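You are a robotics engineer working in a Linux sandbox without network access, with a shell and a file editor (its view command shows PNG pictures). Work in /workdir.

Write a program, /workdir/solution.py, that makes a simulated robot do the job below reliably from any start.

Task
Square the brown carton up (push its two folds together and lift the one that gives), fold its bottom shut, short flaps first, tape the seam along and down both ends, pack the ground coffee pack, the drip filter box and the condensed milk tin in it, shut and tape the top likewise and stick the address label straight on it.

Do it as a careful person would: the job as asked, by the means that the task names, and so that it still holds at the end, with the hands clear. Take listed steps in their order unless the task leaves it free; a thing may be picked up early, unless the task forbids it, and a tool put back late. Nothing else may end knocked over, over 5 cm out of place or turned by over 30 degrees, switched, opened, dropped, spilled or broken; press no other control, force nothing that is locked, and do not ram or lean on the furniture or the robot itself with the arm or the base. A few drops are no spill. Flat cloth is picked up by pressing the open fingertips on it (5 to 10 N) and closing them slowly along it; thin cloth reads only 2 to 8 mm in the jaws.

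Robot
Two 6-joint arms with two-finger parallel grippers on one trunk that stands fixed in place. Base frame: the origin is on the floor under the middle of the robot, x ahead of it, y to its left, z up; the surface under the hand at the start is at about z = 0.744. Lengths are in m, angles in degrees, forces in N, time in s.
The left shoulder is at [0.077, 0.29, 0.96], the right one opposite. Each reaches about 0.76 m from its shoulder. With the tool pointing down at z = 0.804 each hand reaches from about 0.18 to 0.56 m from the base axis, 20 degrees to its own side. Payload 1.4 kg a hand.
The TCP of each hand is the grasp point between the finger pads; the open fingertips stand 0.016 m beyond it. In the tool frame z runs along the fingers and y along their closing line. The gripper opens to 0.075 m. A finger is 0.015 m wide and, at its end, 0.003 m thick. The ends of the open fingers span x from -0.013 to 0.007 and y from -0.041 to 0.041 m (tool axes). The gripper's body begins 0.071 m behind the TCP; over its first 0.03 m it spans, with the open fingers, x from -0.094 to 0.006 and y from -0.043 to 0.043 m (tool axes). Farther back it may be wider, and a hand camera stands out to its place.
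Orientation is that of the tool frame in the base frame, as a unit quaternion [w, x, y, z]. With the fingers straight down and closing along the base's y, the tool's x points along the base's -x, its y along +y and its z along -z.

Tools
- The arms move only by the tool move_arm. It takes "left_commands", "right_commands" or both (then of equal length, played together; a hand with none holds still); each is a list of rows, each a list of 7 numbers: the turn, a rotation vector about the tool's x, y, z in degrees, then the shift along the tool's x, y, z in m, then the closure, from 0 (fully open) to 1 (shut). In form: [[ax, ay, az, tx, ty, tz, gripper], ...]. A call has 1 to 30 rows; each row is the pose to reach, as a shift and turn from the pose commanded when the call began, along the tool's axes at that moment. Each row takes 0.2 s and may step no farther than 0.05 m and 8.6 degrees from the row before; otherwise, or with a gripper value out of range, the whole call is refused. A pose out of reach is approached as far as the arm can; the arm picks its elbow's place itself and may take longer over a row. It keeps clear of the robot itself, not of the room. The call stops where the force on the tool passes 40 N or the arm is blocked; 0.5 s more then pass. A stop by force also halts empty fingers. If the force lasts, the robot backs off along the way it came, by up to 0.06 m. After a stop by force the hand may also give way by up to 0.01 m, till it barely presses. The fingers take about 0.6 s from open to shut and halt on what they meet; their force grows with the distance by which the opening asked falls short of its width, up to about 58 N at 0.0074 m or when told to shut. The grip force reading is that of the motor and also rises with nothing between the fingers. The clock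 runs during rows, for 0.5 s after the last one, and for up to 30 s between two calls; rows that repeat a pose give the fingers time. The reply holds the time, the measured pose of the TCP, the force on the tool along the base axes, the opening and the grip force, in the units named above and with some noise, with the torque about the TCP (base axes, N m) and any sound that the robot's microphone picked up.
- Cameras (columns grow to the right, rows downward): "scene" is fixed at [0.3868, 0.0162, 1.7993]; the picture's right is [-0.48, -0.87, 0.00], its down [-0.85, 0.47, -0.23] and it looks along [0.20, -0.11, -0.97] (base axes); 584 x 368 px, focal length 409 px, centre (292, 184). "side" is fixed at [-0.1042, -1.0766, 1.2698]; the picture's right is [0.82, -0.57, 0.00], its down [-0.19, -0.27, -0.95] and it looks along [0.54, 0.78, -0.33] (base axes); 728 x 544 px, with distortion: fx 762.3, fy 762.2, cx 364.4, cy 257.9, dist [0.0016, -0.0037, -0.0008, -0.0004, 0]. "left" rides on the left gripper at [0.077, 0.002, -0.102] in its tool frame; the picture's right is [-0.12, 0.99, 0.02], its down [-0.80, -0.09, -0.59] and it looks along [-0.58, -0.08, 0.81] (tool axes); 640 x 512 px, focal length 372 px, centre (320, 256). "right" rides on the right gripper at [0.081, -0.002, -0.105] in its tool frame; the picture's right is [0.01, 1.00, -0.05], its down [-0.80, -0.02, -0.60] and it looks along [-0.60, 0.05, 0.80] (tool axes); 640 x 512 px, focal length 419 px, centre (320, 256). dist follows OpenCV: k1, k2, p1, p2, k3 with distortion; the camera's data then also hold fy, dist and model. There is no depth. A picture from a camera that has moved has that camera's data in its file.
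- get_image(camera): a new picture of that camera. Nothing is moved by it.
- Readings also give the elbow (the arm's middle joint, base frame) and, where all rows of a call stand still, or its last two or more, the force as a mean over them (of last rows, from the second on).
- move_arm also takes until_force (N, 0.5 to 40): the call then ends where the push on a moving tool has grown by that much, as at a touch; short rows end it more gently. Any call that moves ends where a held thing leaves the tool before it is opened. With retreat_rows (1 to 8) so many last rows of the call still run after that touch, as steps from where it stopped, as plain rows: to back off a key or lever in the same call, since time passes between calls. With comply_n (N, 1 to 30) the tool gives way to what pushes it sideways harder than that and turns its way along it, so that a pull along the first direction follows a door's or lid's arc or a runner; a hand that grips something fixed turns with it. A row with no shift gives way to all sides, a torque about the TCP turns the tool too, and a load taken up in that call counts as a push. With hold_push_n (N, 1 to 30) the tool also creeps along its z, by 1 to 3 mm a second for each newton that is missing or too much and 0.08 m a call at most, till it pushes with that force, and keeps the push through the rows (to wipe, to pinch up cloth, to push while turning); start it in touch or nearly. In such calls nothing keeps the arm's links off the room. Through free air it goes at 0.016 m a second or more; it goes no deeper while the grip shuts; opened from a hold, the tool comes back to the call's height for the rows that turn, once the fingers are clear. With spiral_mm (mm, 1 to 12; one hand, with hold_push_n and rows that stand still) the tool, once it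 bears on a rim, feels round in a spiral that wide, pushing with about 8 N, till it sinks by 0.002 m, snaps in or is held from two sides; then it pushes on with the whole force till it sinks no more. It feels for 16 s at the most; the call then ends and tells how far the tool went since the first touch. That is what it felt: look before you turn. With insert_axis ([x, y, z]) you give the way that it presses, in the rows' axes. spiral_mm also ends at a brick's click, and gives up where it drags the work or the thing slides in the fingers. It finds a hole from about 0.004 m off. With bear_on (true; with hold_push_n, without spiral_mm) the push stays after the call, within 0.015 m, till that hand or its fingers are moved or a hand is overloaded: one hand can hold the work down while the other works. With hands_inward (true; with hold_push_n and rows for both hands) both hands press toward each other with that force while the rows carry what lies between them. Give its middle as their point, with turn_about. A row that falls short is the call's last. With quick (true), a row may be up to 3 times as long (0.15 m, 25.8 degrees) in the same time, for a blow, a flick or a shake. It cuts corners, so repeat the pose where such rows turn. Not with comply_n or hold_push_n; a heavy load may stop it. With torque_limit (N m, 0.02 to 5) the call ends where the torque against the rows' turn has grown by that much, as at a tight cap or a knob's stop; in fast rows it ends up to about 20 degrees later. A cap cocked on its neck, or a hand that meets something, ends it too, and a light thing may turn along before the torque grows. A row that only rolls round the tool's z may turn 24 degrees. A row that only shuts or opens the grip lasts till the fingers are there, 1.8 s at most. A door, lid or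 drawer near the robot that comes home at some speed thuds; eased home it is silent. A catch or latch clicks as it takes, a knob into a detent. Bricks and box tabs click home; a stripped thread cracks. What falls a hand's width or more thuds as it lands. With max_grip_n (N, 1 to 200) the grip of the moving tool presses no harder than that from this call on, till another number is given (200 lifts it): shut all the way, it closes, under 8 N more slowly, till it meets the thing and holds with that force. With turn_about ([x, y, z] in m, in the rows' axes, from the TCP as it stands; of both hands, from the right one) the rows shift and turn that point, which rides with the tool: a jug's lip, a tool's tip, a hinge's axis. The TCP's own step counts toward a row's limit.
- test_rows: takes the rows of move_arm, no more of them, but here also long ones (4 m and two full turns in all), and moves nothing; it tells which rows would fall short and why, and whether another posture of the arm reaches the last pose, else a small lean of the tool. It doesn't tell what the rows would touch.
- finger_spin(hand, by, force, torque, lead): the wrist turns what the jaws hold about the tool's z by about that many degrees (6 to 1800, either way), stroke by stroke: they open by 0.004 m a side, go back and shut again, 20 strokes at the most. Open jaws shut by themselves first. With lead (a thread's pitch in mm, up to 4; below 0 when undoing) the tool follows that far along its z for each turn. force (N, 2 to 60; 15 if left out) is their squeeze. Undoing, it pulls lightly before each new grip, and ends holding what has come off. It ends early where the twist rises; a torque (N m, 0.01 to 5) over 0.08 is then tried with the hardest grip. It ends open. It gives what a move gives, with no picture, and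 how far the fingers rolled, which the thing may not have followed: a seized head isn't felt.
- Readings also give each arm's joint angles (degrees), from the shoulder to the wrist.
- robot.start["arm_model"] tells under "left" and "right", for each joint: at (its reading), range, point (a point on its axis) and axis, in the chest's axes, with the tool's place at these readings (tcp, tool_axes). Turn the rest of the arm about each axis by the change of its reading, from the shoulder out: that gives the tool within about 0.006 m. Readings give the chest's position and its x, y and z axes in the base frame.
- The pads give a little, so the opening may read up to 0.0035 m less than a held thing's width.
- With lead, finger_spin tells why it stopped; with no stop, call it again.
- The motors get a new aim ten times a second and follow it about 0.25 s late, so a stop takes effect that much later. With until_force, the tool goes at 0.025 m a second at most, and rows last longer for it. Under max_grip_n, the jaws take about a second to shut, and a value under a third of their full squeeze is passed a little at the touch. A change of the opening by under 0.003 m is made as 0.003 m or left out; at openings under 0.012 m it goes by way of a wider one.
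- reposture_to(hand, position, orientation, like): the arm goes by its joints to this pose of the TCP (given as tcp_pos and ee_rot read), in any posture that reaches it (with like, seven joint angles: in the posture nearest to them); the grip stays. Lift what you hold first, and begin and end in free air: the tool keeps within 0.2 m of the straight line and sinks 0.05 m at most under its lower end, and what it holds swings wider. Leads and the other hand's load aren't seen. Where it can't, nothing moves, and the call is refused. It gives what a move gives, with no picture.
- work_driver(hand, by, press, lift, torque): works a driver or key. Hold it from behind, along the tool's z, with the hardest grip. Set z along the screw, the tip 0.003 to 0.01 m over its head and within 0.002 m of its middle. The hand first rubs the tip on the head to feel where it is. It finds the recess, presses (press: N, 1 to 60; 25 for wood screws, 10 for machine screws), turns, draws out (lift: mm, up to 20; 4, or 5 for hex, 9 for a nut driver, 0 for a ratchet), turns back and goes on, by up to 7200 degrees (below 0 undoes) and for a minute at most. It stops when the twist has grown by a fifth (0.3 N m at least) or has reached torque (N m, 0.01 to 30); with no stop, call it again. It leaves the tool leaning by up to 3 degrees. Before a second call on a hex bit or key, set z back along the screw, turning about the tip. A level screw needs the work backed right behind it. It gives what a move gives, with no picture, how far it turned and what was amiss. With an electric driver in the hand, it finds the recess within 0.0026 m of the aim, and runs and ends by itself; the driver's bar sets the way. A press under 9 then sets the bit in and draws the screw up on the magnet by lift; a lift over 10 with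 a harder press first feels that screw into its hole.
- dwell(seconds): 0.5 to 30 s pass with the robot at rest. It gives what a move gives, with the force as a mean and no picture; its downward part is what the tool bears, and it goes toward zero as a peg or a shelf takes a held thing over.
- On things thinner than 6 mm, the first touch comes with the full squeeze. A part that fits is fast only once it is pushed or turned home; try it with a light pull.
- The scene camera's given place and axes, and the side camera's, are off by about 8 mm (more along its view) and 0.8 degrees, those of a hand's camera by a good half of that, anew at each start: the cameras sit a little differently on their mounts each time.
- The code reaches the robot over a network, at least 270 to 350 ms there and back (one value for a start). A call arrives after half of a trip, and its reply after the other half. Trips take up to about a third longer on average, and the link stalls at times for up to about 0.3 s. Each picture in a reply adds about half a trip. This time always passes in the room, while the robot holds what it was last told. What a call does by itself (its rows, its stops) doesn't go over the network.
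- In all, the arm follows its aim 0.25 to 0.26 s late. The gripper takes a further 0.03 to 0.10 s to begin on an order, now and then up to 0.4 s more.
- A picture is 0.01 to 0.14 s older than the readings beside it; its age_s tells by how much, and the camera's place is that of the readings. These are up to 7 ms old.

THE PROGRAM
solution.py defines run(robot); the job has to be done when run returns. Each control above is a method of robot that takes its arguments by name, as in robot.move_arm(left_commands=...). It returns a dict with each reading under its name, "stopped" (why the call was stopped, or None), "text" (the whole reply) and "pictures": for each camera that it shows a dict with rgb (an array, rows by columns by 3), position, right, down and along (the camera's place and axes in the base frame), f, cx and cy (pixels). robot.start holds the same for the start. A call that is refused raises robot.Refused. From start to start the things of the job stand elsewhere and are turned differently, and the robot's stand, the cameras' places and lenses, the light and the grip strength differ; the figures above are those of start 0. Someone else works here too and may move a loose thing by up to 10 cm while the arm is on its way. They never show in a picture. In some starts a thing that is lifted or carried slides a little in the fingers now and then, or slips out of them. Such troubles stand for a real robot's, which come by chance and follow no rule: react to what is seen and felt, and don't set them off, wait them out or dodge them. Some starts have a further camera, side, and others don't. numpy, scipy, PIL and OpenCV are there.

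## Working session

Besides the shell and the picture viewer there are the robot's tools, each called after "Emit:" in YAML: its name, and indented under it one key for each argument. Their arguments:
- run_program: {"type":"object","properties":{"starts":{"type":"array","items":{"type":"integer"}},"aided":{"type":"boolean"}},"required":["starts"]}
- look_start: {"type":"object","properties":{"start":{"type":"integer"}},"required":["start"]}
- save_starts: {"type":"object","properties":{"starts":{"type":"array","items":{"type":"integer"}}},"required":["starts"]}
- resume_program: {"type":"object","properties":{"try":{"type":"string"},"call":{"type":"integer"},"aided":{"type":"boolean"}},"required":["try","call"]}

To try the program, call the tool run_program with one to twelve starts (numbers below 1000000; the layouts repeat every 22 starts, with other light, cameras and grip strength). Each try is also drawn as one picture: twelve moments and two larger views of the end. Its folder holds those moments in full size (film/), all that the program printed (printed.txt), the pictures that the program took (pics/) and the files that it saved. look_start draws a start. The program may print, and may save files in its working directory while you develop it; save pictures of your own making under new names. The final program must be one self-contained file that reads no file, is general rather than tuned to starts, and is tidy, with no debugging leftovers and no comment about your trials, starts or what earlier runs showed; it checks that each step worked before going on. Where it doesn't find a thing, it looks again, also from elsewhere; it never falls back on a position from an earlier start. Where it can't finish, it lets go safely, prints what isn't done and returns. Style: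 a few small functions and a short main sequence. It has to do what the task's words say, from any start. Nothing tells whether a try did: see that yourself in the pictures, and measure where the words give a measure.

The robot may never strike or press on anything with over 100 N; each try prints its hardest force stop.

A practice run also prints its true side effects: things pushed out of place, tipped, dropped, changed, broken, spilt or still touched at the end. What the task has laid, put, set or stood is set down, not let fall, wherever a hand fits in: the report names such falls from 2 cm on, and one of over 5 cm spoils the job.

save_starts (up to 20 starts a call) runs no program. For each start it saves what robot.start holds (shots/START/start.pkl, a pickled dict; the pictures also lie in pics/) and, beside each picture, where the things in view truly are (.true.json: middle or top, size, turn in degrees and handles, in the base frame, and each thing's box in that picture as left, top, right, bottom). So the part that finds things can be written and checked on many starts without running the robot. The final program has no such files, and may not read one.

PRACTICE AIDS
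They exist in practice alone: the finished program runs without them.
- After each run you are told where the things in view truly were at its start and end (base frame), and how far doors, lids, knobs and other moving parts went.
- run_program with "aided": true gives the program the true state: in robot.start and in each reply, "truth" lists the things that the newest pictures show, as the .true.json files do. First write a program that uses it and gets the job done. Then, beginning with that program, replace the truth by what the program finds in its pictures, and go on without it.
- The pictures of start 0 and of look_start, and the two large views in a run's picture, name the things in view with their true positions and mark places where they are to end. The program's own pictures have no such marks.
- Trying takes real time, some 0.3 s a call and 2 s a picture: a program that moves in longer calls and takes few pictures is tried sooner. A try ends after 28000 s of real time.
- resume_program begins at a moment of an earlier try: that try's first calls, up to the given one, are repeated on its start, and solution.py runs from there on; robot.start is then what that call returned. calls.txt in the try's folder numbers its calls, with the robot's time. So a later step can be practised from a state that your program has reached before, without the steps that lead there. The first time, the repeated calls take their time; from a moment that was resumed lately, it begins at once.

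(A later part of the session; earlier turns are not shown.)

Emit:
run_program:
  starts: [145,167,101,123,136,13,35,57]
  aided: true

```text
start 145: the program ran to its end; ended at 490 s after 272 calls; force stops 0; side effects: none; picture: runs/086_start145/film.png
truly, at the start (base frame, m): brown carton middle [0.291, -0.195, 0.737], turned -116.0 degrees; ground coffee pack middle [0.36, -0.034, 0.755], turned -65.0 degrees; brown carton inside top [0.251, -0.175, 0.814], turned -116.0 degrees; drip filter box middle [0.635, 0.054, 0.769], turned 20.0 degrees; condensed milk tin middle [0.455, 0.061, 0.765], turned 61.0 degrees; address label middle [0.618, -0.157, 0.811], turned -129.0 degrees; brown carton back wall middle [0.225, -0.329, 0.747], turned to 178.0 degrees (shut 90.0, open 0.0); brown carton back top flap middle [0.304, -0.369, 0.747], turned to 0.0 degrees (shut 90.0, open 0.0); brown carton front top flap middle [0.371, -0.234, 0.737], turned to 0.0 degrees (shut 90.0, open 0.0); brown carton left wall middle [0.307, -0.163, 0.744], turned to 2.0 degrees (shut 90.0, open 0.0); brown carton left top flap middle [0.383, -0.201, 0.744], turned to 0.0 degrees (shut 90.0, open 0.0); brown carton right wall middle [0.209, -0.361, 0.74], turned to 2.0 degrees (shut 90.0, open 0.0); brown carton right top flap middle [0.285, -0.398, 0.74], turned to -0.0 degrees (shut 90.0, open 0.0); brown carton left bottom flap middle [0.231, -0.126, 0.744], turned to 0.0 degrees (shut 90.0, open 0.0); brown carton back bottom flap middle [0.145, -0.29, 0.747], turned to 0.0 degrees (shut 90.0, open 0.0); brown carton front bottom flap middle [0.212, -0.155, 0.737], turned to 0.0 degrees (shut 90.0, open 0.0)
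truly, at the end (base frame, m): brown carton middle [0.407, -0.093, 0.737], turned -117.0 degrees; ground coffee pack middle [0.529, 0.185, 0.755], turned -60.0 degrees; brown carton inside top [0.368, -0.073, 0.814], turned -117.0 degrees; drip filter box middle [0.635, 0.054, 0.769], turned 20.0 degrees; condensed milk tin middle [0.656, 0.132, 0.765], turned -163.0 degrees; address label middle [0.618, -0.157, 0.811], turned -129.0 degrees; brown carton left wall middle [0.423, -0.062, 0.744], turned to 2.0 degrees (shut 90.0, open 0.0); brown carton left bottom flap middle [0.347, -0.024, 0.744], turned to 0.0 degrees (shut 90.0, open 0.0); brown carton left top flap middle [0.499, -0.1, 0.744], turned to 0.0 degrees (shut 90.0, open 0.0); brown carton right wall middle [0.324, -0.259, 0.74], turned to 2.0 degrees (shut 90.0, open 0.0); brown carton front bottom flap middle [0.328, -0.053, 0.737], turned to 0.0 degrees (shut 90.0, open 0.0); brown carton right bottom flap middle [0.248, -0.22, 0.74], turned to -0.0 degrees (shut 90.0, open 0.0); brown carton back wall middle [0.34, -0.227, 0.747], turned to 178.0 degrees (shut 90.0, open 0.0); brown carton right top flap middle [0.4, -0.297, 0.74], turned to -0.0 degrees (shut 90.0, open 0.0); brown carton back bottom flap middle [0.261, -0.187, 0.747], turned to 0.0 degrees (shut 90.0, open 0.0); brown carton front top flap middle [0.487, -0.133, 0.737], turned to 0.0 degrees (shut 90.0, open 0.0)
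truly, parts that move: brown carton back wall turns from 90 (shut) to 0 (open) degrees: 178 at the start, 178 to 178 on the way, 178 at the end; brown carton back top flap turns from 90 (shut) to 0 (open) degrees: 0 at the start, 0 to 0 on the way, 0 at the end; brown carton front top flap turns from 90 (shut) to 0 (open) degrees: 0 at the start, 0 to 0 on the way, 0 at the end; brown carton left wall turns from 90 (shut) to 0 (open) degrees: 2 at the start, 2 to 2 on the way, 2 at the end; brown carton left top flap turns from 90 (shut) to 0 (open) degrees: 0 at the start, 0 to 0 on the way, 0 at the end; brown carton right wall turns from 90 (shut) to 0 (open) degrees: 2 at the start, 2 to 2 on the way, 2 at the end; brown carton right top flap turns from 90 (shut) to 0 (open) degrees: -0 at the start, -0 to -0 on the way, -0 at the end; brown carton left bottom flap turns from 90 (shut) to 0 (open) degrees: 0 at the start, 0 to 0 on the way, 0 at the end
FAILED a pose was out of reach

start 167: the program ran to its end; ended at 473 s after 273 calls; force stops 0; side effects: none; picture: runs/086_start167/film.png
truly, at the start (base frame, m): brown carton middle [0.291, -0.195, 0.737], turned -116.0 degrees; ground coffee pack middle [0.36, -0.034, 0.755], turned -65.0 degrees; brown carton inside top [0.251, -0.175, 0.814], turned -116.0 degrees; drip filter box middle [0.635, 0.054, 0.769], turned 20.0 degrees; condensed milk tin middle [0.455, 0.061, 0.765], turned 61.0 degrees; address label middle [0.618, -0.157, 0.811], turned -129.0 degrees; brown carton back wall middle [0.225, -0.329, 0.747], turned to 178.0 degrees (shut 90.0, open 0.0); brown carton back top flap middle [0.304, -0.369, 0.747], turned to 0.0 degrees (shut 90.0, open 0.0);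 brown carton front top flap middle [0.371, -0.234, 0.737], turned to 0.0 degrees (shut 90.0, open 0.0); brown carton left wall middle [0.307, -0.163, 0.744], turned to 2.0 degrees (shut 90.0, open 0.0); brown carton left top flap middle [0.383, -0.201, 0.744], turned to 0.0 degrees (shut 90.0, open 0.0); brown carton right wall middle [0.209, -0.361, 0.74], turned to 2.0 degrees (shut 90.0, open 0.0); brown carton right top flap middle [0.285, -0.398, 0.74], turned to -0.0 degrees (shut 90.0, open 0.0); brown carton back bottom flap middle [0.145, -0.29, 0.747], turned to 0.0 degrees (shut 90.0, open 0.0); brown carton front bottom flap middle [0.212, -0.155, 0.737], turned to 0.0 degrees (shut 90.0, open 0.0); brown carton left bottom flap middle [0.231, -0.126, 0.744], turned to 0.0 degrees (shut 90.0, open 0.0)
truly, at the end (base frame, m): brown carton middle [0.397, -0.105, 0.737], turned -114.0 degrees; ground coffee pack middle [0.526, 0.163, 0.755], turned -20.0 degrees; brown carton inside top [0.356, -0.087, 0.814], turned -114.0 degrees; drip filter box middle [0.635, 0.054, 0.769], turned 20.0 degrees; condensed milk tin middle [0.637, 0.137, 0.765], turned 57.0 degrees; address label middle [0.618, -0.157, 0.811], turned -129.0 degrees; brown carton left wall middle [0.411, -0.073, 0.744], turned to 2.0 degrees (shut 90.0, open 0.0); brown carton left bottom flap middle [0.334, -0.038, 0.744], turned to 0.0 degrees (shut 90.0, open 0.0); brown carton right wall middle [0.321, -0.274, 0.74], turned to 2.0 degrees (shut 90.0, open 0.0); brown carton left top flap middle [0.489, -0.107, 0.744], turned to 0.0 degrees (shut 90.0, open 0.0); brown carton back wall middle [0.336, -0.242, 0.747], turned to 178.0 degrees (shut 90.0, open 0.0); brown carton right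 bottom flap middle [0.244, -0.239, 0.74], turned to -0.0 degrees (shut 90.0, open 0.0); brown carton right top flap middle [0.399, -0.308, 0.74], turned to -0.0 degrees (shut 90.0, open 0.0); leaflet middle [0.518, -0.542, 0.868], turned -130.0 degrees; brown carton front bottom flap middle [0.316, -0.069, 0.737], turned to 0.0 degrees (shut 90.0, open 0.0); brown carton back bottom flap middle [0.255, -0.205, 0.747], turned to 0.0 degrees (shut 90.0, open 0.0)
truly, parts that move: brown carton back wall turns from 90 (shut) to 0 (open) degrees: 178 at the start, 178 to 178 on the way, 178 at the end; brown carton back top flap turns from 90 (shut) to 0 (open) degrees: 0 at the start, 0 to 0 on the way, 0 at the end; brown carton front top flap turns from 90 (shut) to 0 (open) degrees: 0 at the start, 0 to 0 on the way, 0 at the end; brown carton left wall turns from 90 (shut) to 0 (open) degrees: 2 at the start, 2 to 2 on the way, 2 at the end; brown carton left top flap turns from 90 (shut) to 0 (open) degrees: 0 at the start, 0 to 0 on the way, 0 at the end; brown carton right wall turns from 90 (shut) to 0 (open) degrees: 2 at the start, 2 to 2 on the way, 2 at the end; brown carton right top flap turns from 90 (shut) to 0 (open) degrees: -0 at the start, -0 to -0 on the way, -0 at the end; brown carton back bottom flap turns from 90 (shut) to 0 (open) degrees: 0 at the start, 0 to 0 on the way, 0 at the end
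FAILED a pose was out of reach

start 101: the program ran to its end; ended at 557 s after 327 calls; force stops 7, the hardest at 62 N; side effects: none; picture: runs/086_start101/film.png
truly, at the start (base frame, m): brown carton middle [0.291, -0.195, 0.737], turned -116.0 degrees; ground coffee pack middle [0.36, -0.034, 0.755], turned -65.0 degrees; brown carton inside top [0.251, -0.175, 0.814], turned -116.0 degrees; drip filter box middle [0.635, 0.054, 0.769], turned 20.0 degrees; condensed milk tin middle [0.455, 0.061, 0.765], turned 61.0 degrees; address label middle [0.618, -0.157, 0.811], turned -129.0 degrees; brown carton left wall middle [0.307, -0.163, 0.744], turned to 2.0 degrees (shut 90.0, open 0.0); brown carton front top flap middle [0.371, -0.234, 0.737], turned to 0.0 degrees (shut 90.0, open 0.0); brown carton left top flap middle [0.383, -0.201, 0.744], turned to 0.0 degrees (shut 90.0, open 0.0); brown carton back wall middle [0.225, -0.329, 0.747], turned to 178.0 degrees (shut 90.0, open 0.0); brown carton back top flap middle [0.304, -0.369, 0.747], turned to 0.0 degrees (shut 90.0, open 0.0); brown carton left bottom flap middle [0.231, -0.126, 0.744], turned to 0.0 degrees (shut 90.0, open 0.0); brown carton front bottom flap middle [0.212, -0.155, 0.737], turned to 0.0 degrees (shut 90.0, open 0.0); brown carton back bottom flap middle [0.145, -0.29, 0.747], turned to 0.0 degrees (shut 90.0, open 0.0); leaflet middle [0.518, -0.542, 0.868], turned -130.0 degrees; label feeder middle [0.638, -0.173, 0.773], turned -129.0 degrees
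truly, at the end (base frame, m): ground coffee pack middle [0.36, -0.034, 0.755], turned -65.0 degrees; brown carton inside top [0.251, -0.175, 0.814], turned -116.0 degrees; drip filter box middle [0.635, 0.054, 0.769], turned 20.0 degrees; condensed milk tin middle [0.455, 0.061, 0.765], turned 61.0 degrees; address label middle [0.618, -0.157, 0.811], turned -129.0 degrees; red tape gun middle [0.15, -0.616, 0.765], turned -51.0 degrees; folded yellow t-shirt middle [-0.15, -0.764, 0.784]; brown carton back wall middle [0.225, -0.329, 0.747], turned to 178.0 degrees (shut 90.0, open 0.0); brown carton back bottom flap middle [0.145, -0.29, 0.747], turned to 0.0 degrees (shut 90.0, open 0.0); brown carton left bottom flap middle [0.231, -0.126, 0.744], turned to 0.0 degrees (shut 90.0, open 0.0); brown carton back top flap middle [0.304, -0.369, 0.747], turned to 0.0 degrees (shut 90.0, open 0.0)
truly, parts that move: brown carton left wall turns from 90 (shut) to 0 (open) degrees: 2 at the start, 2 to 2 on the way, 2 at the end; brown carton front top flap turns from 90 (shut) to 0 (open) degrees: 0 at the start, 0 to 0 on the way, 0 at the end; brown carton left top flap turns from 90 (shut) to 0 (open) degrees: 0 at the start, 0 to 0 on the way, 0 at the end; brown carton back wall turns from 90 (shut) to 0 (open) degrees: 178 at the start, 178 to 178 on the way, 178 at the end; brown carton back top flap turns from 90 (shut) to 0 (open) degrees: 0 at the start, 0 to 0 on the way, 0 at the end; brown carton left bottom flap turns from 90 (shut) to 0 (open) degrees: 0 at the start, 0 to 0 on the way, 0 at the end; brown carton front bottom flap turns from 90 (shut) to 0 (open) degrees: 0 at the start, 0 to 0 on the way, 0 at the end; brown carton back bottom flap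 turns from 90 (shut) to 0 (open) degrees: 0 at the start, 0 to 0 on the way, 0 at the end
FAILED stopped in row 2 (right hand): the force on the tool passed its limit at 44 N (the readings are from after the stop); the commanded pose is now the measured one

start 123: the program ran to its end; ended at 519 s after 295 calls; force stops 0; side effects: none; picture: runs/086_start123/film.png
truly, at the start (base frame, m): brown carton middle [0.291, -0.195, 0.737], turned -116.0 degrees; ground coffee pack middle [0.36, -0.034, 0.755], turned -65.0 degrees; brown carton inside top [0.251, -0.175, 0.814], turned -116.0 degrees; drip filter box middle [0.635, 0.054, 0.769], turned 20.0 degrees; condensed milk tin middle [0.455, 0.061, 0.765], turned 61.0 degrees; address label middle [0.618, -0.157, 0.811], turned -129.0 degrees; brown carton back top flap middle [0.304, -0.369, 0.747], turned to 0.0 degrees (shut 90.0, open 0.0); brown carton front top flap middle [0.371, -0.234, 0.737], turned to 0.0 degrees (shut 90.0, open 0.0); brown carton left top flap middle [0.383, -0.201, 0.744], turned to 0.0 degrees (shut 90.0, open 0.0); brown carton back wall middle [0.225, -0.329, 0.747], turned to 178.0 degrees (shut 90.0, open 0.0); brown carton right top flap middle [0.285, -0.398, 0.74], turned to -0.0 degrees (shut 90.0, open 0.0); brown carton left wall middle [0.307, -0.163, 0.744], turned to 2.0 degrees (shut 90.0, open 0.0); brown carton left bottom flap middle [0.231, -0.126, 0.744], turned to 0.0 degrees (shut 90.0, open 0.0); brown carton right wall middle [0.209, -0.361, 0.74], turned to 2.0 degrees (shut 90.0, open 0.0); brown carton front bottom flap middle [0.212, -0.155, 0.737], turned to 0.0 degrees (shut 90.0, open 0.0); brown carton back bottom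 flap middle [0.145, -0.29, 0.747], turned to 0.0 degrees (shut 90.0, open 0.0)
truly, at the end (base frame, m): brown carton middle [0.407, -0.105, 0.737], turned -115.0 degrees; ground coffee pack middle [0.507, 0.186, 0.755], turned 0.0 degrees; brown carton inside top [0.366, -0.086, 0.814], turned -115.0 degrees; drip filter box middle [0.635, 0.054, 0.769], turned 20.0 degrees; condensed milk tin middle [0.612, 0.162, 0.765], turned -153.0 degrees; address label middle [0.618, -0.157, 0.811], turned -129.0 degrees; brown carton left wall middle [0.422, -0.073, 0.744], turned to 2.0 degrees (shut 90.0, open 0.0); brown carton left bottom flap middle [0.345, -0.037, 0.744], turned to 0.0 degrees (shut 90.0, open 0.0); brown carton right wall middle [0.327, -0.272, 0.74], turned to 2.0 degrees (shut 90.0, open 0.0); brown carton left top flap middle [0.498, -0.11, 0.744], turned to 0.0 degrees (shut 90.0, open 0.0); brown carton right bottom flap middle [0.25, -0.235, 0.74], turned to -0.0 degrees (shut 90.0, open 0.0); brown carton back wall middle [0.342, -0.24, 0.747], turned to 178.0 degrees (shut 90.0, open 0.0); brown carton front bottom flap middle [0.326, -0.067, 0.737], turned to 0.0 degrees (shut 90.0, open 0.0); brown carton right top flap middle [0.404, -0.308, 0.74], turned to -0.1 degrees (shut 90.0, open 0.0); brown carton back bottom flap middle [0.262, -0.202, 0.747], turned to 0.0 degrees (shut 90.0, open 0.0); leaflet middle [0.518, -0.542, 0.868], turned -130.0 degrees
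truly, parts that move: brown carton back top flap turns from 90 (shut) to 0 (open) degrees: 0 at the start, 0 to 0.5 on the way, 0.5 at the end; brown carton front top flap turns from 90 (shut) to 0 (open) degrees: 0 at the start, 0 to 0 on the way, 0 at the end; brown carton left top flap turns from 90 (shut) to 0 (open) degrees: 0 at the start, 0 to 0 on the way, 0 at the end; brown carton back wall turns from 90 (shut) to 0 (open) degrees: 178 at the start, 178 to 178 on the way, 178 at the end; brown carton right top flap turns from 90 (shut) to 0 (open) degrees: -0 at the start, -0.1 to -0 on the way, -0.1 at the end; brown carton left wall turns from 90 (shut) to 0 (open) degrees: 2 at the start, 2 to 2 on the way, 2 at the end; brown carton left bottom flap turns from 90 (shut) to 0 (open) degrees: 0 at the start, 0 to 0 on the way, 0 at the end; brown carton right wall turns from 90 (shut) to 0 (open) degrees: 2 at the start, 2 to 2 on the way, 2 at the end
FAILED a pose was out of reach

start 136: the program ran to its end; ended at 1188 s after 598 calls; force stops 0; side effects: none; picture: runs/086_start136/film.png
truly, at the start (base frame, m): brown carton middle [0.413, -0.104, 0.744], turned -91.0 degrees; ground coffee pack middle [0.312, 0.159, 0.762], turned -53.0 degrees; brown carton inside top [0.368, -0.103, 0.821], turned -91.0 degrees; drip filter box middle [0.447, 0.067, 0.775], turned 153.0 degrees; condensed milk tin middle [0.527, 0.267, 0.773], turned 47.0 degrees; address label middle [0.578, 0.123, 0.817], turned -92.0 degrees; brown carton front bottom flap middle [0.324, -0.103, 0.744], turned to 0.0 degrees (shut 90.0, open 0.0); brown carton left bottom flap middle [0.328, -0.067, 0.75], turned to 0.0 degrees (shut 90.0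, open 0.0); brown carton back bottom flap middle [0.321, -0.252, 0.753], turned to 0.0 degrees (shut 90.0, open 0.0); brown carton left wall middle [0.413, -0.069, 0.75], turned to 2.0 degrees (shut 90.0, open 0.0); brown carton back wall middle [0.41, -0.254, 0.753], turned to 178.0 degrees (shut 90.0, open 0.0); brown carton right bottom flap middle [0.325, -0.288, 0.747], turned to -0.0 degrees (shut 90.0, open 0.0); brown carton right wall middle [0.41, -0.289, 0.747], turned to 2.0 degrees (shut 90.0, open 0.0); brown carton left top flap middle [0.498, -0.07, 0.75], turned to 0.0 degrees (shut 90.0, open 0.0); brown carton front top flap middle [0.501, -0.105, 0.744], turned to 0.0 degrees (shut 90.0, open 0.0); brown carton back top flap middle [0.499, -0.255, 0.753], turned to 0.0 degrees (shut 90.0, open 0.0)
truly, at the end (base frame, m): brown carton middle [0.505, -0.205, 0.795], turned -52.0 degrees; ground coffee pack middle [0.477, -0.23, 0.769], turned -52.0 degrees; brown carton inside top [0.444, -0.253, 0.75], turned -52.0 degrees; drip filter box middle [0.374, -0.228, 0.783], turned 37.0 degrees; condensed milk tin middle [0.421, -0.287, 0.778], turned -29.0 degrees; address label middle [0.47, -0.228, 0.847], turned -142.0 degrees; brown carton back top flap middle [0.414, -0.277, 0.845], turned to 90.2 degrees (shut 90.0, open 0.0); brown carton back wall middle [0.384, -0.301, 0.795], turned to 90.3 degrees (shut 90.0, open 0.0); brown carton left top flap middle [0.399, -0.195, 0.841], turned to 89.9 degrees (shut 90.0, open 0.0); brown carton right top flap middle [0.49, -0.311, 0.841], turned to 89.9 degrees (shut 90.0, open 0.0); brown carton front top flap middle [0.475, -0.229, 0.845], turned to 90.3 degrees (shut 90.0, open 0.0); brown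 carton left wall middle [0.375, -0.165, 0.795], turned to 89.7 degrees (shut 90.0, open 0.0); brown carton back bottom flap middle [0.414, -0.277, 0.744], turned to 90.0 degrees (shut 90.0, open 0.0); red tape gun middle [0.461, -0.5, 0.771], turned -28.0 degrees; brown carton right wall middle [0.514, -0.341, 0.795], turned to 89.7 degrees (shut 90.0, open 0.0); brown carton left bottom flap middle [0.399, -0.195, 0.748], turned to 89.7 degrees (shut 90.0, open 0.0)
truly, parts that move: brown carton front bottom flap turns from 90 (shut) to 0 (open) degrees: 0 at the start, -0.6 to 90.3 on the way, 90 at the end; brown carton left bottom flap turns from 90 (shut) to 0 (open) degrees: 0 at the start, 0 to 97 on the way, 89.7 at the end; brown carton back bottom flap turns from 90 (shut) to 0 (open) degrees: 0 at the start, -11.5 to 90.3 on the way, 90 at the end; brown carton left wall turns from 90 (shut) to 0 (open) degrees: 2 at the start, 2 to 135 on the way, 89.7 at the end; brown carton back wall turns from 90 (shut) to 0 (open) degrees: 178 at the start, 45 to 178 on the way, 90.3 at the end; brown carton right bottom flap turns from 90 (shut) to 0 (open) degrees: -0 at the start, -0 to 90 on the way, 89.7 at the end; brown carton right wall turns from 90 (shut) to 0 (open) degrees: 2 at the start, 2 to 135 on the way, 89.7 at the end; brown carton left top flap turns from 90 (shut) to 0 (open) degrees: 0 at the start, 0 to 94.6 on the way, 89.9 at the end

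start 13: the program ran to its end; ended at 492 s after 263 calls; force stops 0; side effects: none; picture: runs/086_start13/film.png
truly, at the start (base frame, m): brown carton middle [0.291, -0.195, 0.737], turned -116.0 degrees; ground coffee pack middle [0.36, -0.034, 0.755], turned -65.0 degrees; brown carton inside top [0.251, -0.175, 0.814], turned -116.0 degrees; drip filter box middle [0.635, 0.054, 0.769], turned 20.0 degrees; condensed milk tin middle [0.455, 0.061, 0.765], turned 61.0 degrees; address label middle [0.618, -0.157, 0.811], turned -129.0 degrees; brown carton left bottom flap middle [0.231, -0.126, 0.744], turned to 0.0 degrees (shut 90.0, open 0.0); brown carton left wall middle [0.307, -0.163, 0.744], turned to 2.0 degrees (shut 90.0, open 0.0); brown carton front bottom flap middle [0.212, -0.155, 0.737], turned to 0.0 degrees (shut 90.0, open 0.0); brown carton left top flap middle [0.383, -0.201, 0.744], turned to 0.0 degrees (shut 90.0, open 0.0); brown carton front top flap middle [0.371, -0.234, 0.737], turned to 0.0 degrees (shut 90.0, open 0.0); brown carton back wall middle [0.225, -0.329, 0.747], turned to 178.0 degrees (shut 90.0, open 0.0); brown carton back bottom flap middle [0.145, -0.29, 0.747], turned to 0.0 degrees (shut 90.0, open 0.0); brown carton back top flap middle [0.304, -0.369, 0.747], turned to 0.0 degrees (shut 90.0, open 0.0); brown carton right wall middle [0.209, -0.361, 0.74], turned to 2.0 degrees (shut 90.0, open 0.0); brown carton right bottom flap middle [0.133, -0.323, 0.74], turned to -0.0 degrees (shut 90.0, open 0.0)
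truly, at the end (base frame, m): brown carton middle [0.384, -0.123, 0.737], turned -115.0 degrees; ground coffee pack middle [0.52, 0.141, 0.755], turned -20.0 degrees; brown carton inside top [0.343, -0.104, 0.814], turned -115.0 degrees; drip filter box middle [0.635, 0.054, 0.769], turned 20.0 degrees; condensed milk tin middle [0.549, 0.218, 0.765], turned -156.0 degrees; address label middle [0.618, -0.157, 0.811], turned -129.0 degrees; brown carton left wall middle [0.399, -0.091, 0.744], turned to 2.0 degrees (shut 90.0, open 0.0); brown carton right wall middle [0.307, -0.291, 0.74], turned to 2.0 degrees (shut 90.0, open 0.0); brown carton left bottom flap middle [0.321, -0.055, 0.744], turned to 0.0 degrees (shut 90.0, open 0.0); brown carton left top flap middle [0.476, -0.126, 0.744], turned to 0.0 degrees (shut 90.0, open 0.0); brown carton back wall middle [0.321, -0.259, 0.747], turned to 178.0 degrees (shut 90.0, open 0.0); brown carton right bottom flap middle [0.229, -0.255, 0.74], turned to -0.0 degrees (shut 90.0, open 0.0); brown carton right top flap middle [0.384, -0.326, 0.74], turned to -0.0 degrees (shut 90.0, open 0.0); brown carton back bottom flap middle [0.241, -0.222, 0.747], turned to 0.0 degrees (shut 90.0, open 0.0); brown carton back top flap middle [0.402, -0.296, 0.747], turned to 0.0 degrees (shut 90.0, open 0.0); brown carton front bottom flap middle [0.303, -0.085, 0.737], turned to 0.0 degrees (shut 90.0, open 0.0)
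truly, parts that move: brown carton left bottom flap turns from 90 (shut) to 0 (open) degrees: 0 at the start, 0 to 0 on the way, 0 at the end; brown carton left wall turns from 90 (shut) to 0 (open) degrees: 2 at the start, 2 to 2 on the way, 2 at the end; brown carton front bottom flap turns from 90 (shut) to 0 (open) degrees: 0 at the start, 0 to 0 on the way, 0 at the end; brown carton left top flap turns from 90 (shut) to 0 (open) degrees: 0 at the start, 0 to 0 on the way, 0 at the end; brown carton front top flap turns from 90 (shut) to 0 (open) degrees: 0 at the start, 0 to 0 on the way, 0 at the end; brown carton back wall turns from 90 (shut) to 0 (open) degrees: 178 at the start, 178 to 178 on the way, 178 at the end; brown carton back bottom flap turns from 90 (shut) to 0 (open) degrees: 0 at the start, 0 to 0 on the way, 0 at the end; brown carton back top flap turns from 90 (shut) to 0 (open) degrees: 0 at the start, 0 to 0 on the way, 0 at the end
FAILED a pose was out of reach

start 35: the program ran to its end; ended at 1773 s after 862 calls; force stops 0; side effects: none; picture: runs/086_start35/film.png
truly, at the start (base frame, m): brown carton middle [0.291, -0.195, 0.737], turned -116.0 degrees; ground coffee pack middle [0.36, -0.034, 0.755], turned -65.0 degrees; brown carton inside top [0.251, -0.175, 0.814], turned -116.0 degrees; drip filter box middle [0.635, 0.054, 0.769], turned 20.0 degrees; condensed milk tin middle [0.455, 0.061, 0.765], turned 61.0 degrees; address label middle [0.618, -0.157, 0.811], turned -129.0 degrees; brown carton left bottom flap middle [0.231, -0.126, 0.744], turned to 0.0 degrees (shut 90.0, open 0.0); brown carton back wall middle [0.225, -0.329, 0.747], turned to 178.0 degrees (shut 90.0, open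 0.0); brown carton back top flap middle [0.304, -0.369, 0.747], turned to 0.0 degrees (shut 90.0, open 0.0); brown carton left wall middle [0.307, -0.163, 0.744], turned to 2.0 degrees (shut 90.0, open 0.0); brown carton front top flap middle [0.371, -0.234, 0.737], turned to 0.0 degrees (shut 90.0, open 0.0); brown carton front bottom flap middle [0.212, -0.155, 0.737], turned to 0.0 degrees (shut 90.0, open 0.0); brown carton left top flap middle [0.383, -0.201, 0.744], turned to 0.0 degrees (shut 90.0, open 0.0); brown carton back bottom flap middle [0.145, -0.29, 0.747], turned to 0.0 degrees (shut 90.0, open 0.0); leaflet middle [0.518, -0.542, 0.868], turned -130.0 degrees; red tape gun middle [0.137, -0.576, 0.765], turned -58.0 degrees
truly, at the end (base frame, m): brown carton middle [0.477, -0.199, 0.788], turned -52.0 degrees; ground coffee pack middle [0.456, -0.225, 0.762], turned 127.0 degrees; drip filter box middle [0.345, -0.221, 0.776], turned -52.0 degrees; address label middle [0.618, -0.157, 0.811], turned -129.0 degrees; brown carton front top flap middle [0.447, -0.222, 0.839], turned to 90.0 degrees (shut 90.0, open 0.0); brown carton left top flap middle [0.371, -0.188, 0.835], turned to 89.7 degrees (shut 90.0, open 0.0); brown carton back top flap middle [0.387, -0.271, 0.839], turned to 89.9 degrees (shut 90.0, open 0.0); brown carton left wall middle [0.347, -0.159, 0.788], turned to 89.6 degrees (shut 90.0, open 0.0); brown carton back wall middle [0.357, -0.294, 0.788], turned to 90.4 degrees (shut 90.0, open 0.0); brown carton left bottom flap middle [0.371, -0.188, 0.741], turned to 89.7 degrees (shut 90.0, open 0.0); brown carton front bottom flap middle [0.447, -0.222, 0.737], turned to 90.0 degrees (shut 90.0, open 0.0); brown carton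 back bottom flap middle [0.387, -0.271, 0.737], turned to 90.0 degrees (shut 90.0, open 0.0); label feeder middle [0.638, -0.173, 0.773], turned -129.0 degrees; leaflet middle [0.518, -0.544, 0.868], turned -130.0 degrees
truly, parts that move: brown carton left bottom flap turns from 90 (shut) to 0 (open) degrees: 0 at the start, 0 to 90.4 on the way, 89.7 at the end; brown carton back wall turns from 90 (shut) to 0 (open) degrees: 178 at the start, 45 to 178 on the way, 90.4 at the end; brown carton back top flap turns from 90 (shut) to 0 (open) degrees: 0 at the start, -7.1 to 90.3 on the way, 89.9 at the end; brown carton left wall turns from 90 (shut) to 0 (open) degrees: 2 at the start, 2 to 135 on the way, 89.6 at the end; brown carton front top flap turns from 90 (shut) to 0 (open) degrees: 0 at the start, -11 to 90 on the way, 90 at the end; brown carton front bottom flap turns from 90 (shut) to 0 (open) degrees: 0 at the start, -1.2 to 90.3 on the way, 90 at the end; brown carton left top flap turns from 90 (shut) to 0 (open) degrees: 0 at the start, -1.2 to 90 on the way, 89.7 at the end; brown carton back bottom flap turns from 90 (shut) to 0 (open) degrees: 0 at the start, -10.3 to 90.3 on the way, 90 at the end
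FAILED it did not work

start 57: the program ran to its end; ended at 491 s after 266 calls; force stops 0; side effects: none; picture: runs/086_start57/film.png
truly, at the start (base frame, m): brown carton middle [0.291, -0.195, 0.737], turned -116.0 degrees; ground coffee pack middle [0.36, -0.034, 0.755], turned -65.0 degrees; brown carton inside top [0.251, -0.175, 0.814], turned -116.0 degrees; drip filter box middle [0.635, 0.054, 0.769], turned 20.0 degrees; condensed milk tin middle [0.455, 0.061, 0.765], turned 61.0 degrees; address label middle [0.618, -0.157, 0.811], turned -129.0 degrees; brown carton left bottom flap middle [0.231, -0.126, 0.744], turned to 0.0 degrees (shut 90.0, open 0.0); brown carton left wall middle [0.307, -0.163, 0.744], turned to 2.0 degrees (shut 90.0, open 0.0); brown carton front bottom flap middle [0.212, -0.155, 0.737], turned to 0.0 degrees (shut 90.0, open 0.0); brown carton front top flap middle [0.371, -0.234, 0.737], turned to 0.0 degrees (shut 90.0, open 0.0); brown carton left top flap middle [0.383, -0.201, 0.744], turned to 0.0 degrees (shut 90.0, open 0.0); brown carton back wall middle [0.225, -0.329, 0.747], turned to 178.0 degrees (shut 90.0, open 0.0); brown carton back top flap middle [0.304, -0.369, 0.747], turned to 0.0 degrees (shut 90.0, open 0.0); brown carton back bottom flap middle [0.145, -0.29, 0.747], turned to 0.0 degrees (shut 90.0, open 0.0); leaflet middle [0.518, -0.542, 0.868], turned -130.0 degrees; label feeder middle [0.638, -0.173, 0.773], turned -129.0 degrees
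truly, at the end (base frame, m): brown carton middle [0.409, -0.097, 0.737], turned -116.0 degrees; ground coffee pack middle [0.522, 0.165, 0.755], turned -18.0 degrees; brown carton inside top [0.369, -0.078, 0.814], turned -116.0 degrees; drip filter box middle [0.635, 0.054, 0.769], turned 20.0 degrees; condensed milk tin middle [0.628, 0.142, 0.765], turned 76.0 degrees; address label middle [0.618, -0.157, 0.811], turned -129.0 degrees; brown carton left wall middle [0.424, -0.066, 0.744], turned to 2.0 degrees (shut 90.0, open 0.0); brown carton left bottom flap middle [0.348, -0.029, 0.744], turned to 0.0 degrees (shut 90.0, open 0.0); brown carton left top flap middle [0.501, -0.102, 0.744], turned to 0.0 degrees (shut 90.0, open 0.0); brown carton right bottom flap middle [0.252, -0.227, 0.74], turned to -0.0 degrees (shut 90.0, open 0.0); brown carton back wall middle [0.344, -0.233, 0.747], turned to 178.0 degrees (shut 90.0, open 0.0); brown carton back bottom flap middle [0.264, -0.194, 0.747], turned to 0.0 degrees (shut 90.0, open 0.0); brown carton front bottom flap middle [0.329, -0.059, 0.737], turned to 0.0 degrees (shut 90.0, open 0.0); brown carton back top flap middle [0.424, -0.271, 0.746], turned to 0.5 degrees (shut 90.0, open 0.0); leaflet middle [0.518, -0.542, 0.868], turned -130.0 degrees; brown carton front top flap middle [0.489, -0.136, 0.737], turned to 0.0 degrees (shut 90.0, open 0.0)
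truly, parts that move: brown carton left bottom flap turns from 90 (shut) to 0 (open) degrees: 0 at the start, 0 to 0 on the way, 0 at the end; brown carton left wall turns from 90 (shut) to 0 (open) degrees: 2 at the start, 2 to 2 on the way, 2 at the end; brown carton front bottom flap turns from 90 (shut) to 0 (open) degrees: 0 at the start, 0 to 0 on the way, 0 at the end; brown carton front top flap turns from 90 (shut) to 0 (open) degrees: 0 at the start, 0 to 0 on the way, 0 at the end; brown carton left top flap turns from 90 (shut) to 0 (open) degrees: 0 at the start, 0 to 0 on the way, 0 at the end; brown carton back wall turns from 90 (shut) to 0 (open) degrees: 178 at the start, 178 to 178 on the way, 178 at the end; brown carton back top flap turns from 90 (shut) to 0 (open) degrees: 0 at the start, 0 to 0.5 on the way, 0.5 at the end; brown carton back bottom flap turns from 90 (shut) to 0 (open) degrees: 0 at the start, 0 to 0 on the way, 0 at the end
FAILED a pose was out of reach
```

```bash
cd /workdir; for s in 145 13 101 35; do echo == $s; grep -nE "STOPPED|FAILED|MARK|OOR" runs/086_start$s/log.txt | cut -c1-220 | head -40; done
```

```text
== 145
30:MARK cal 51
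44:MARK seen 79
102:MARK cleared 147
112:MARK room 160
120:#172 l 461,20,774 d=-4,-11,39/4 F=-2,1,2 g=0 | r 281,-353,775 d=-1,5,25/2 F=0,0,2 g=0 right OOR: row 2 (row 2: the arm would meet the robot's body; short by 0.003 m and 0.0 degrees)
121:  NOTE STOPPED square_up a pose was out of reach
133:#188 l 460,22,770 d=-3,-10,35/3 F=-1,-1,2 g=0 | r 282,-352,776 d=1,6,26/2 F=0,1,2 g=0 right OOR: row 2 (row 2: the arm would meet the robot's body; short by 0.004 m and 0.0 degrees)
134:  NOTE STOPPED square_up a pose was out of reach
146:#204 l 461,23,772 d=-3,-10,37/4 F=-4,2,1 g=0 | r 282,-353,776 d=1,5,25/2 F=-1,1,2 g=0 right OOR: row 2 (row 2: the arm would meet the robot's body; short by 0.004 m and 0.0 degrees)
147:  NOTE STOPPED square_up a pose was out of reach
159:#220 l 461,21,771 d=-3,-12,36/4 F=0,1,2 g=0 | r 283,-353,775 d=1,5,25/2 F=-1,0,3 g=0 right OOR: row 2 (row 2: the arm would meet the robot's body; short by 0.003 m and 0.0 degrees)
160:  NOTE STOPPED square_up a pose was out of reach
172:#236 l 460,21,767 d=-3,-11,32/4 F=-1,0,1 g=0 | r 284,-353,774 d=2,5,23/2 F=0,1,2 g=0 right OOR: row 3 (row 3: the arm would meet the robot's body; short by 0.009 m and 0.0 degrees)
173:  NOTE STOPPED square_up a pose was out of reach
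185:#252 l 460,22,773 d=-3,-11,37/4 F=-5,2,2 g=0 | r 283,-353,776 d=1,4,26/2 F=0,0,2 g=0 right OOR: row 2 (row 2: the arm would meet the robot's body; short by 0.005 m and 0.0 degrees)
186:  NOTE STOPPED square_up a pose was out of reach
198:#268 l 462,22,768 d=-2,-10,33/4 F=0,0,2 g=0 | r 284,-352,774 d=2,6,24/2 F=0,0,1 g=0 right OOR: row 3 (row 3: the arm would meet the robot's body; short by 0.009 m and 0.0 degrees)
199:  NOTE STOPPED square_up a pose was out of reach
204:FAILED a pose was out of reach
205:MARK end 272
== 13
28:MARK cal 49
42:MARK seen 77
96:MARK cleared 141
106:MARK room 154
113:#165 l 448,10,779 d=-4,-13,44/4 F=-7,4,1 g=0 | r 284,-369,782 d=0,6,32/2 F=-1,1,2 g=0 right OOR: row 1 (row 1: the arm would meet the robot's body; short by 0.005 m and 0.0 degrees)
114:  NOTE STOPPED square_up a pose was out of reach
126:#181 l 450,10,778 d=-1,-12,43/5 F=-1,0,2 g=0 | r 284,-368,782 d=0,6,32/2 F=0,-1,1 g=0 right OOR: row 1 (row 1: the arm would meet the robot's body; short by 0.005 m and 0.0 degrees)
127:  NOTE STOPPED square_up a pose was out of reach
138:#196 l 448,8,776 d=-4,-14,42/5 F=-6,2,1 g=0 | r 285,-370,782 d=1,4,32/2 F=0,0,2 g=0 right OOR: row 1 (row 1: the arm would meet the robot's body; short by 0.004 m and 0.0 degrees)
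139:  NOTE STOPPED square_up a pose was out of reach
151:#212 l 448,9,779 d=-3,-14,44/5 F=-6,3,1 g=0 | r 284,-369,784 d=0,6,34/2 F=1,0,3 g=0 right OOR: row 1 (row 1: the arm would meet the robot's body; short by 0.006 m and 0.0 degrees)
152:  NOTE STOPPED square_up a pose was out of reach
164:#228 l 448,9,779 d=-2,-13,44/5 F=-5,3,1 g=0 | r 285,-369,784 d=1,6,33/2 F=0,0,2 g=0 right OOR: row 1 (row 1: the arm would meet the robot's body; short by 0.005 m and 0.0 degrees)
165:  NOTE STOPPED square_up a pose was out of reach
177:#244 l 447,8,781 d=-4,-14,47/5 F=-1,0,2 g=0 | r 286,-369,784 d=2,6,33/2 F=0,0,1 g=0 right OOR: row 1 (row 1: the arm would meet the robot's body; short by 0.006 m and 0.0 degrees)
178:  NOTE STOPPED square_up a pose was out of reach
189:#259 l 448,10,776 d=-3,-13,41/5 F=-4,2,0 g=0 | r 284,-368,783 d=1,7,33/2 F=-1,-1,1 g=0 right OOR: row 1 (row 1: the arm would meet the robot's body; short by 0.004 m and 0.0 degrees)
190:  NOTE STOPPED square_up a pose was out of reach
195:FAILED a pose was out of reach
196:MARK end 263
== 101
26:  NOTE STOPPED look_around the hand camera did not make out its fingertips
52:  NOTE STOPPED look_around the hand camera did not make out its fingertips
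79:MARK cal 144
93:MARK seen 172
109:  NOTE STOPPED bring_gun stopped in row 2 (right hand): the force on the tool passed its limit at 49 N (the readings are from after the stop); the commanded pose is now the measured one
129:  NOTE STOPPED bring_gun stopped in row 2 (right hand): the force on the tool passed its limit at 51 N (the readings are from after the stop); the commanded pose is now the measured one
150:  NOTE STOPPED bring_gun stopped in row 2 (right hand): the force on the tool passed its limit at 55 N (the readings are from after the stop); the commanded pose is now the measured one
171:  NOTE STOPPED bring_gun stopped in row 2 (right hand): the force on the tool passed its limit at 62 N (the readings are from after the stop); the commanded pose is now the measured one
192:  NOTE STOPPED bring_gun stopped in row 2 (right hand): the force on the tool passed its limit at 49 N (the readings are from after the stop); the commanded pose is now the measured one
213:  NOTE STOPPED bring_gun stopped in row 2 (right hand): the force on the tool passed its limit at 49 N (the readings are from after the stop); the commanded pose is now the measured one
234:  NOTE STOPPED bring_gun stopped in row 2 (right hand): the force on the tool passed its limit at 44 N (the readings are from after the stop); the commanded pose is now the measured one
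243:FAILED stopped in row 2 (right hand): the force on the tool passed its limit at 44 N (the readings are from after the stop); the commanded pose is now the measured one
244:MARK end 327
== 35
29:MARK cal 50
43:MARK seen 78
100:MARK cleared 145
118:MARK room 168
143:MARK tube 197
159:MARK inverted 215
210:MARK shut_bottom 270
259:MARK bottom 320
271:MARK lying 335
287:MARK upright 353
327:MARK coffee 400
341:  NOTE STOPPED pack the grip missed
385:MARK drip 468
425:MARK tin 515
477:MARK shut_top 571
526:MARK top 621
726:FAILED it did not work
727:MARK end 862
```

View /workdir/runs/086_start35/film.png

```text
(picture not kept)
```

```bash
cd /workdir && sed -n 527,560p runs/086_start35/log.txt | cut -c1-170; echo; sed -n 100,121p runs/086_start145/log.txt | cut -c1-170; echo; sed -n 20,30p runs/086_start101/log.txt | cut -c1-200;  sed -n 74,112p runs/086_start101/log.txt | cut -c1-200
```

```text
#622 l 232,134,1109 d=0,0,1/1 F=1,-1,1 g=75 | r 217,-281,1070 d=0,-1,0/0 F=1,-1,1 g=75
  SEEN carton 421,-246 -52 -1 q=0.83 err -5,-1,2/0 [477,-199,788 yaw -52 tilt 90] btf=90 ftf=90 ltf=90 rtf=90
  CLOSE 34,-36 0 q=-0.24
#628 l 244,153,1106 d=0,0,1/0 F=0,-2,2 g=75 | r 253,-260,1082 d=0,0,0/0 F=-1,0,-2 g=75
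  SEEN addres 622,-157 -129  q=0.75 err -4,2/0
  NOTE label grip 1 0.6
#632 l 536,-90,938 d=0,-2,1/1 F=-6,2,0 g=38
#633 l 548,-101,843 d=0,-4,-1/1 F=-4,3,1 g=38
#634 l 549,-97,840 d=0,-2,-4/1 F=4,-4,-1 g=38
#635 l 549,-99,845 d=0,-3,-2/1 F=0,-1,-4 g=38
  CLOSE -1,-3 2 q=0.68
#638 l 578,-123,826 d=-1,-2,3/1 F=-6,4,0 g=38
#639 l 577,-122,824 d=-1,-2,1/1 F=-5,4,2 g=0
#640 l 577,-122,824 d=-1,-2,1/1 F=-4,3,1 g=0
#641 l 532,-83,892 d=0,-1,-1/1 F=5,-4,-2 g=0
#642 l 533,-83,975 d=1,-1,2/1 F=0,0,-3 g=0
#643 r 218,-278,1070 d=1,2,0/1 F=0,-2,0 g=75
  SEEN carton 419,-247 -52 -1 q=0.89 err -4,-3,2/0 [477,-199,788 yaw -52 tilt 90] btf=90 ftf=90 ltf=90 rtf=90
#646 l 416,-198,944 d=-1,2,-4/1 F=0,0,3 g=0
#647 l 406,-185,857 d=0,1,-1/1 F=0,0,3 g=0
#648 r 468,-270,919 d=4,0,0/1 F=-3,1,-1 g=0
#649 r 463,-270,856 d=0,3,4/2 F=2,-1,12 g=0
#650 l 406,-185,858 d=1,1,-1/1 F=0,0,2 g=11
#651 l 381,-154,856 d=0,1,-2/1 F=2,-2,-3 g=11
#652 l 250,289,1124 d=5,-1,4/1 F=-1,-1,-2 g=11
#653 r 421,-251,859 d=-1,1,1/1 F=4,0,-1 g=0
#654 r 426,-188,859 d=-3,1,1/1 F=-1,0,2 g=0
#655 r 429,-188,879 d=0,1,-1/1 F=0,0,-3 g=0
#656 r 429,-187,958 d=1,2,-1/1 F=0,-1,-2 g=0
#657 l 234,135,1106 d=1,1,-2/1 F=-1,-1,0 g=74 | r 215,-281,1068 d=-2,-1,-1/1 F=0,0,1 g=75
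  SEEN carton 421,-246 -52 -1 q=0.83 err -4,-1,2/0 [477,-199,788 yaw -52 tilt 90] btf=90 ftf=90 ltf=90 rtf=90
  CLOSE 34,-37 1 q=-0.24
#663 l 245,154,1105 d=0,0,0/1 F=0,-2,-2 g=74 | r 253,-259,1081 d=0,0,-1/0 F=0,0,0 g=75
  SEEN addres 621,-158 -129  q=0.75 err -4,2/0

#144 l 261,234,1089 d=-1,0,-2/0 F=0,0,2 g=75 | r 241,-182,1094 d=0,-1,-1/1 F=1,1,2 g=75
  SEEN conden 651,125 -12 57,57,58 q=0.42 err -6,-2/-29 true 57,57,58
MARK cleared 147
#148 l 192,163,1081 d=-1,0,-1/0 F=1,0,-1 g=75 | r 199,-248,1072 d=-1,0,1/0 F=0,0,-2 g=75
  SEEN carton 293,-200 -115 0 q=0.92 err 0,3,-56/1 [291,-195,737 yaw -116 tilt 0] lw=2
#152 l 343,-126,792 d=-5,2,0/1 F=0,1,1 g=0 | r 239,-359,796 d=-4,3,-1/2 F=-1,-1,1 g=0
  CLOSE -1,2 0 q=0.94
#154 l 345,-126,758 d=1,-11,10/3 F=1,0,16 g=0 | r 241,-361,767 d=-2,2,2/1 F=0,1,21 g=0
#155 l 467,-18,758 d=4,-13,10/3 F=-6,0,8 g=0 | r 372,-261,765 d=-12,-2,3/3 F=-4,-1,5 g=0
#156 l 462,-29,913 d=3,-3,1/1 F=0,0,-1 g=0 | r 371,-259,915 d=3,2,-3/1 F=1,0,-2 g=0
#157 l 191,167,1081 d=1,1,1/1 F=2,1,2 g=75 | r 193,-237,1068 d=-1,-1,-2/1 F=-2,0,-1 g=75
  SEEN carton 408,-98 -115 0 q=0.95 err 0,1,-56/2 [407,-93,737 yaw -117 tilt 0] lw=2
MARK room 160
#161 l 188,167,1080 d=-1,0,0/0 F=0,0,-1 g=75 | r 192,-233,1071 d=0,0,0/0 F=1,1,0 g=75
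  SEEN carton 359,-124 -166 2 q=0.48 err 81,71,-8/-49 [407,-93,737 yaw -117 tilt 0] lw=2
#165 l 188,168,1079 d=-1,1,-1/1 F=0,0,2 g=75 | r 192,-232,1072 d=0,1,1/1 F=0,0,1 g=75
  SEEN carton 408,-98 -115 0 q=0.95 err 0,2,-56/2 [407,-93,737 yaw -117 tilt 0] lw=2
#169 l 459,21,784 d=-3,0,0/1 F=-4,2,0 g=0 | r 280,-353,785 d=-3,1,1/1 F=0,0,2 g=0
#170 repos l 462,20,784  F=-7,3,2 g=0
  CLOSE -1,2 0 q=0.96
#172 l 461,20,774 d=-4,-11,39/4 F=-2,1,2 g=0 | r 281,-353,775 d=-1,5,25/2 F=0,0,2 g=0 right OOR: row 2 (row 2: the arm would meet the robot's body; short by 0.003 m and 0
  NOTE STOPPED square_up a pose was out of reach

#38 r 261,-164,947 d=1,0,0/0 F=2,2,2 g=75
#40 r 255,-198,982 d=1,1,0/0 F=2,1,2 g=75
#42 r 262,-153,939 d=1,-1,0/0 F=-3,-2,0 g=75
#44 r 249,-191,1004 d=-1,1,0/1 F=3,2,1 g=75
#46 r 198,-355,1069 d=1,0,-1/1 F=0,0,-2 g=75
#48 r 216,-358,1113 d=-1,-1,1/0 F=0,0,-2 g=75
  NOTE STOPPED look_around the hand camera did not make out its fingertips
#49 l 228,293,1112 d=1,-1,0/1 F=0,1,2 g=75 | r 219,-357,1112 d=2,0,0/1 F=0,0,0 g=75
#51 l 183,176,1076 d=0,0,-1/1 F=0,0,3 g=75
#53 l 300,-20,909 d=0,-2,0/1 F=-4,3,-1 g=75
#55 l 312,-30,896 d=-1,0,0/0 F=-5,4,0 g=75
#138 r 237,-130,918 d=1,1,-1/1 F=-3,-2,-1 g=75
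#140 r 232,-156,968 d=-1,0,-1/1 F=2,2,2 g=75
#142 r 198,-355,1070 d=0,0,0/1 F=1,0,-3 g=75
#144 r 217,-357,1113 d=0,0,1/0 F=0,-1,-3 g=75
gauge -8,5,1
MARK cal 144
#145 l 218,133,1108 d=-3,-1,-2/1 F=0,0,1 g=75 | r 160,-399,1070 d=0,1,0/1 F=1,1,2 g=75
#149 l 193,241,1075 d=1,1,1/0 F=1,-1,0 g=75 | r 184,-169,1080 d=0,0,0/1 F=-1,-1,-1 g=75
  SEEN leafle 511,-538 -40  q=0.90 err 1,-1/0 old
#153 l 228,235,1085 d=-1,0,0/0 F=-1,0,-2 g=75 | r 214,-178,1086 d=-1,0,0/0 F=1,0,1 g=75
  SEEN addres 604,-151 -129  q=0.75 err -6,1/0
#157 l 192,240,1075 d=-1,0,0/1 F=-1,1,-1 g=75 | r 183,-168,1079 d=0,0,0/1 F=2,0,2 g=75
  SEEN ground 351,-31 115 106,51,37 q=0.79 err -1,-2/0 true 108,52,39
#161 l 191,241,1075 d=-1,1,0/0 F=0,-1,2 g=75 | r 184,-168,1079 d=0,0,0/1 F=-2,0,-2 g=75
  SEEN drip f 623,56 22 55,56,65 q=0.88 err -4,-2/2 true 57,57,66
#165 l 193,240,1075 d=0,0,0/1 F=0,2,0 g=75 | r 184,-168,1079 d=0,0,0/1 F=-1,0,-1 g=75
  SEEN conden 446,63 -1 55,57,55 q=0.57 err -1,-2/28 true 57,57,58
#169 l 213,138,1105 d=-1,-1,-1/1 F=0,2,-3 g=75 | r 187,-360,1069 d=0,0,-1/1 F=0,1,0 g=75
  SEEN red ta 120,-600 -8  q=0.86 err -9,-28/-40
MARK seen 172
  NOTE tip [340. -70.] -88 0.292
#173 l 222,132,1111 d=0,0,-1/0 F=-1,0,-3 g=75 | r 110,-431,1070 d=1,1,0/1 F=0,0,-2 g=75
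  SEEN red ta 132,-571 -58  q=0.85 err 3,0/0
#177 r 81,-520,869 d=0,4,1/2 F=0,0,1 g=75
#178 repos r 82,-525,866  F=1,0,0 g=75
#179 r 80,-523,807 d=-1,2,0/1 F=1,0,2 g=75
#180 r 82,-527,808 d=0,-1,0/1 F=-1,3,-1 g=75
#181 r 81,-524,807 d=0,0,0/1 F=1,-2,0 g=75
  CLOSE -2,2 0 q=0.88
#183 r 80,-520,762 d=0,2,0/1 F=-1,0,2 g=75
#184 r 81,-521,762 d=0,0,-1/1 F=1,-2,5 g=22
#185 r 81,-521,762 d=0,0,-1/1 F=1,-2,5 g=22
#186 r 83,-526,822 d=3,-5,0/1 F=0,-1,-7 g=22
#187 r 87,-683,824 d=2,-1,2/1 F=-1,4,-2 g=22
#188 r 87,-687,810 d=1,-5,24/1 F=-2,0,12 g=22 stopped in row 2 (right hand): the force on the tool passed its limit at 49 N (the readings are from after the stop); the commande
  NOTE STOPPED bring_gun stopped in row 2 (right hand): the force on the tool passed its limit at 49 N (the readings are from after the stop); the commanded pose is now the measured one
#189 r 89,-692,976 d=2,-5,4/1 F=-1,0,-6 g=22
#190 r 82,-524,971 d=2,-2,-1/2 F=1,0,-5 g=22
#191 r 82,-523,786 d=2,-1,-1/1 F=-1,2,-3 g=22
```

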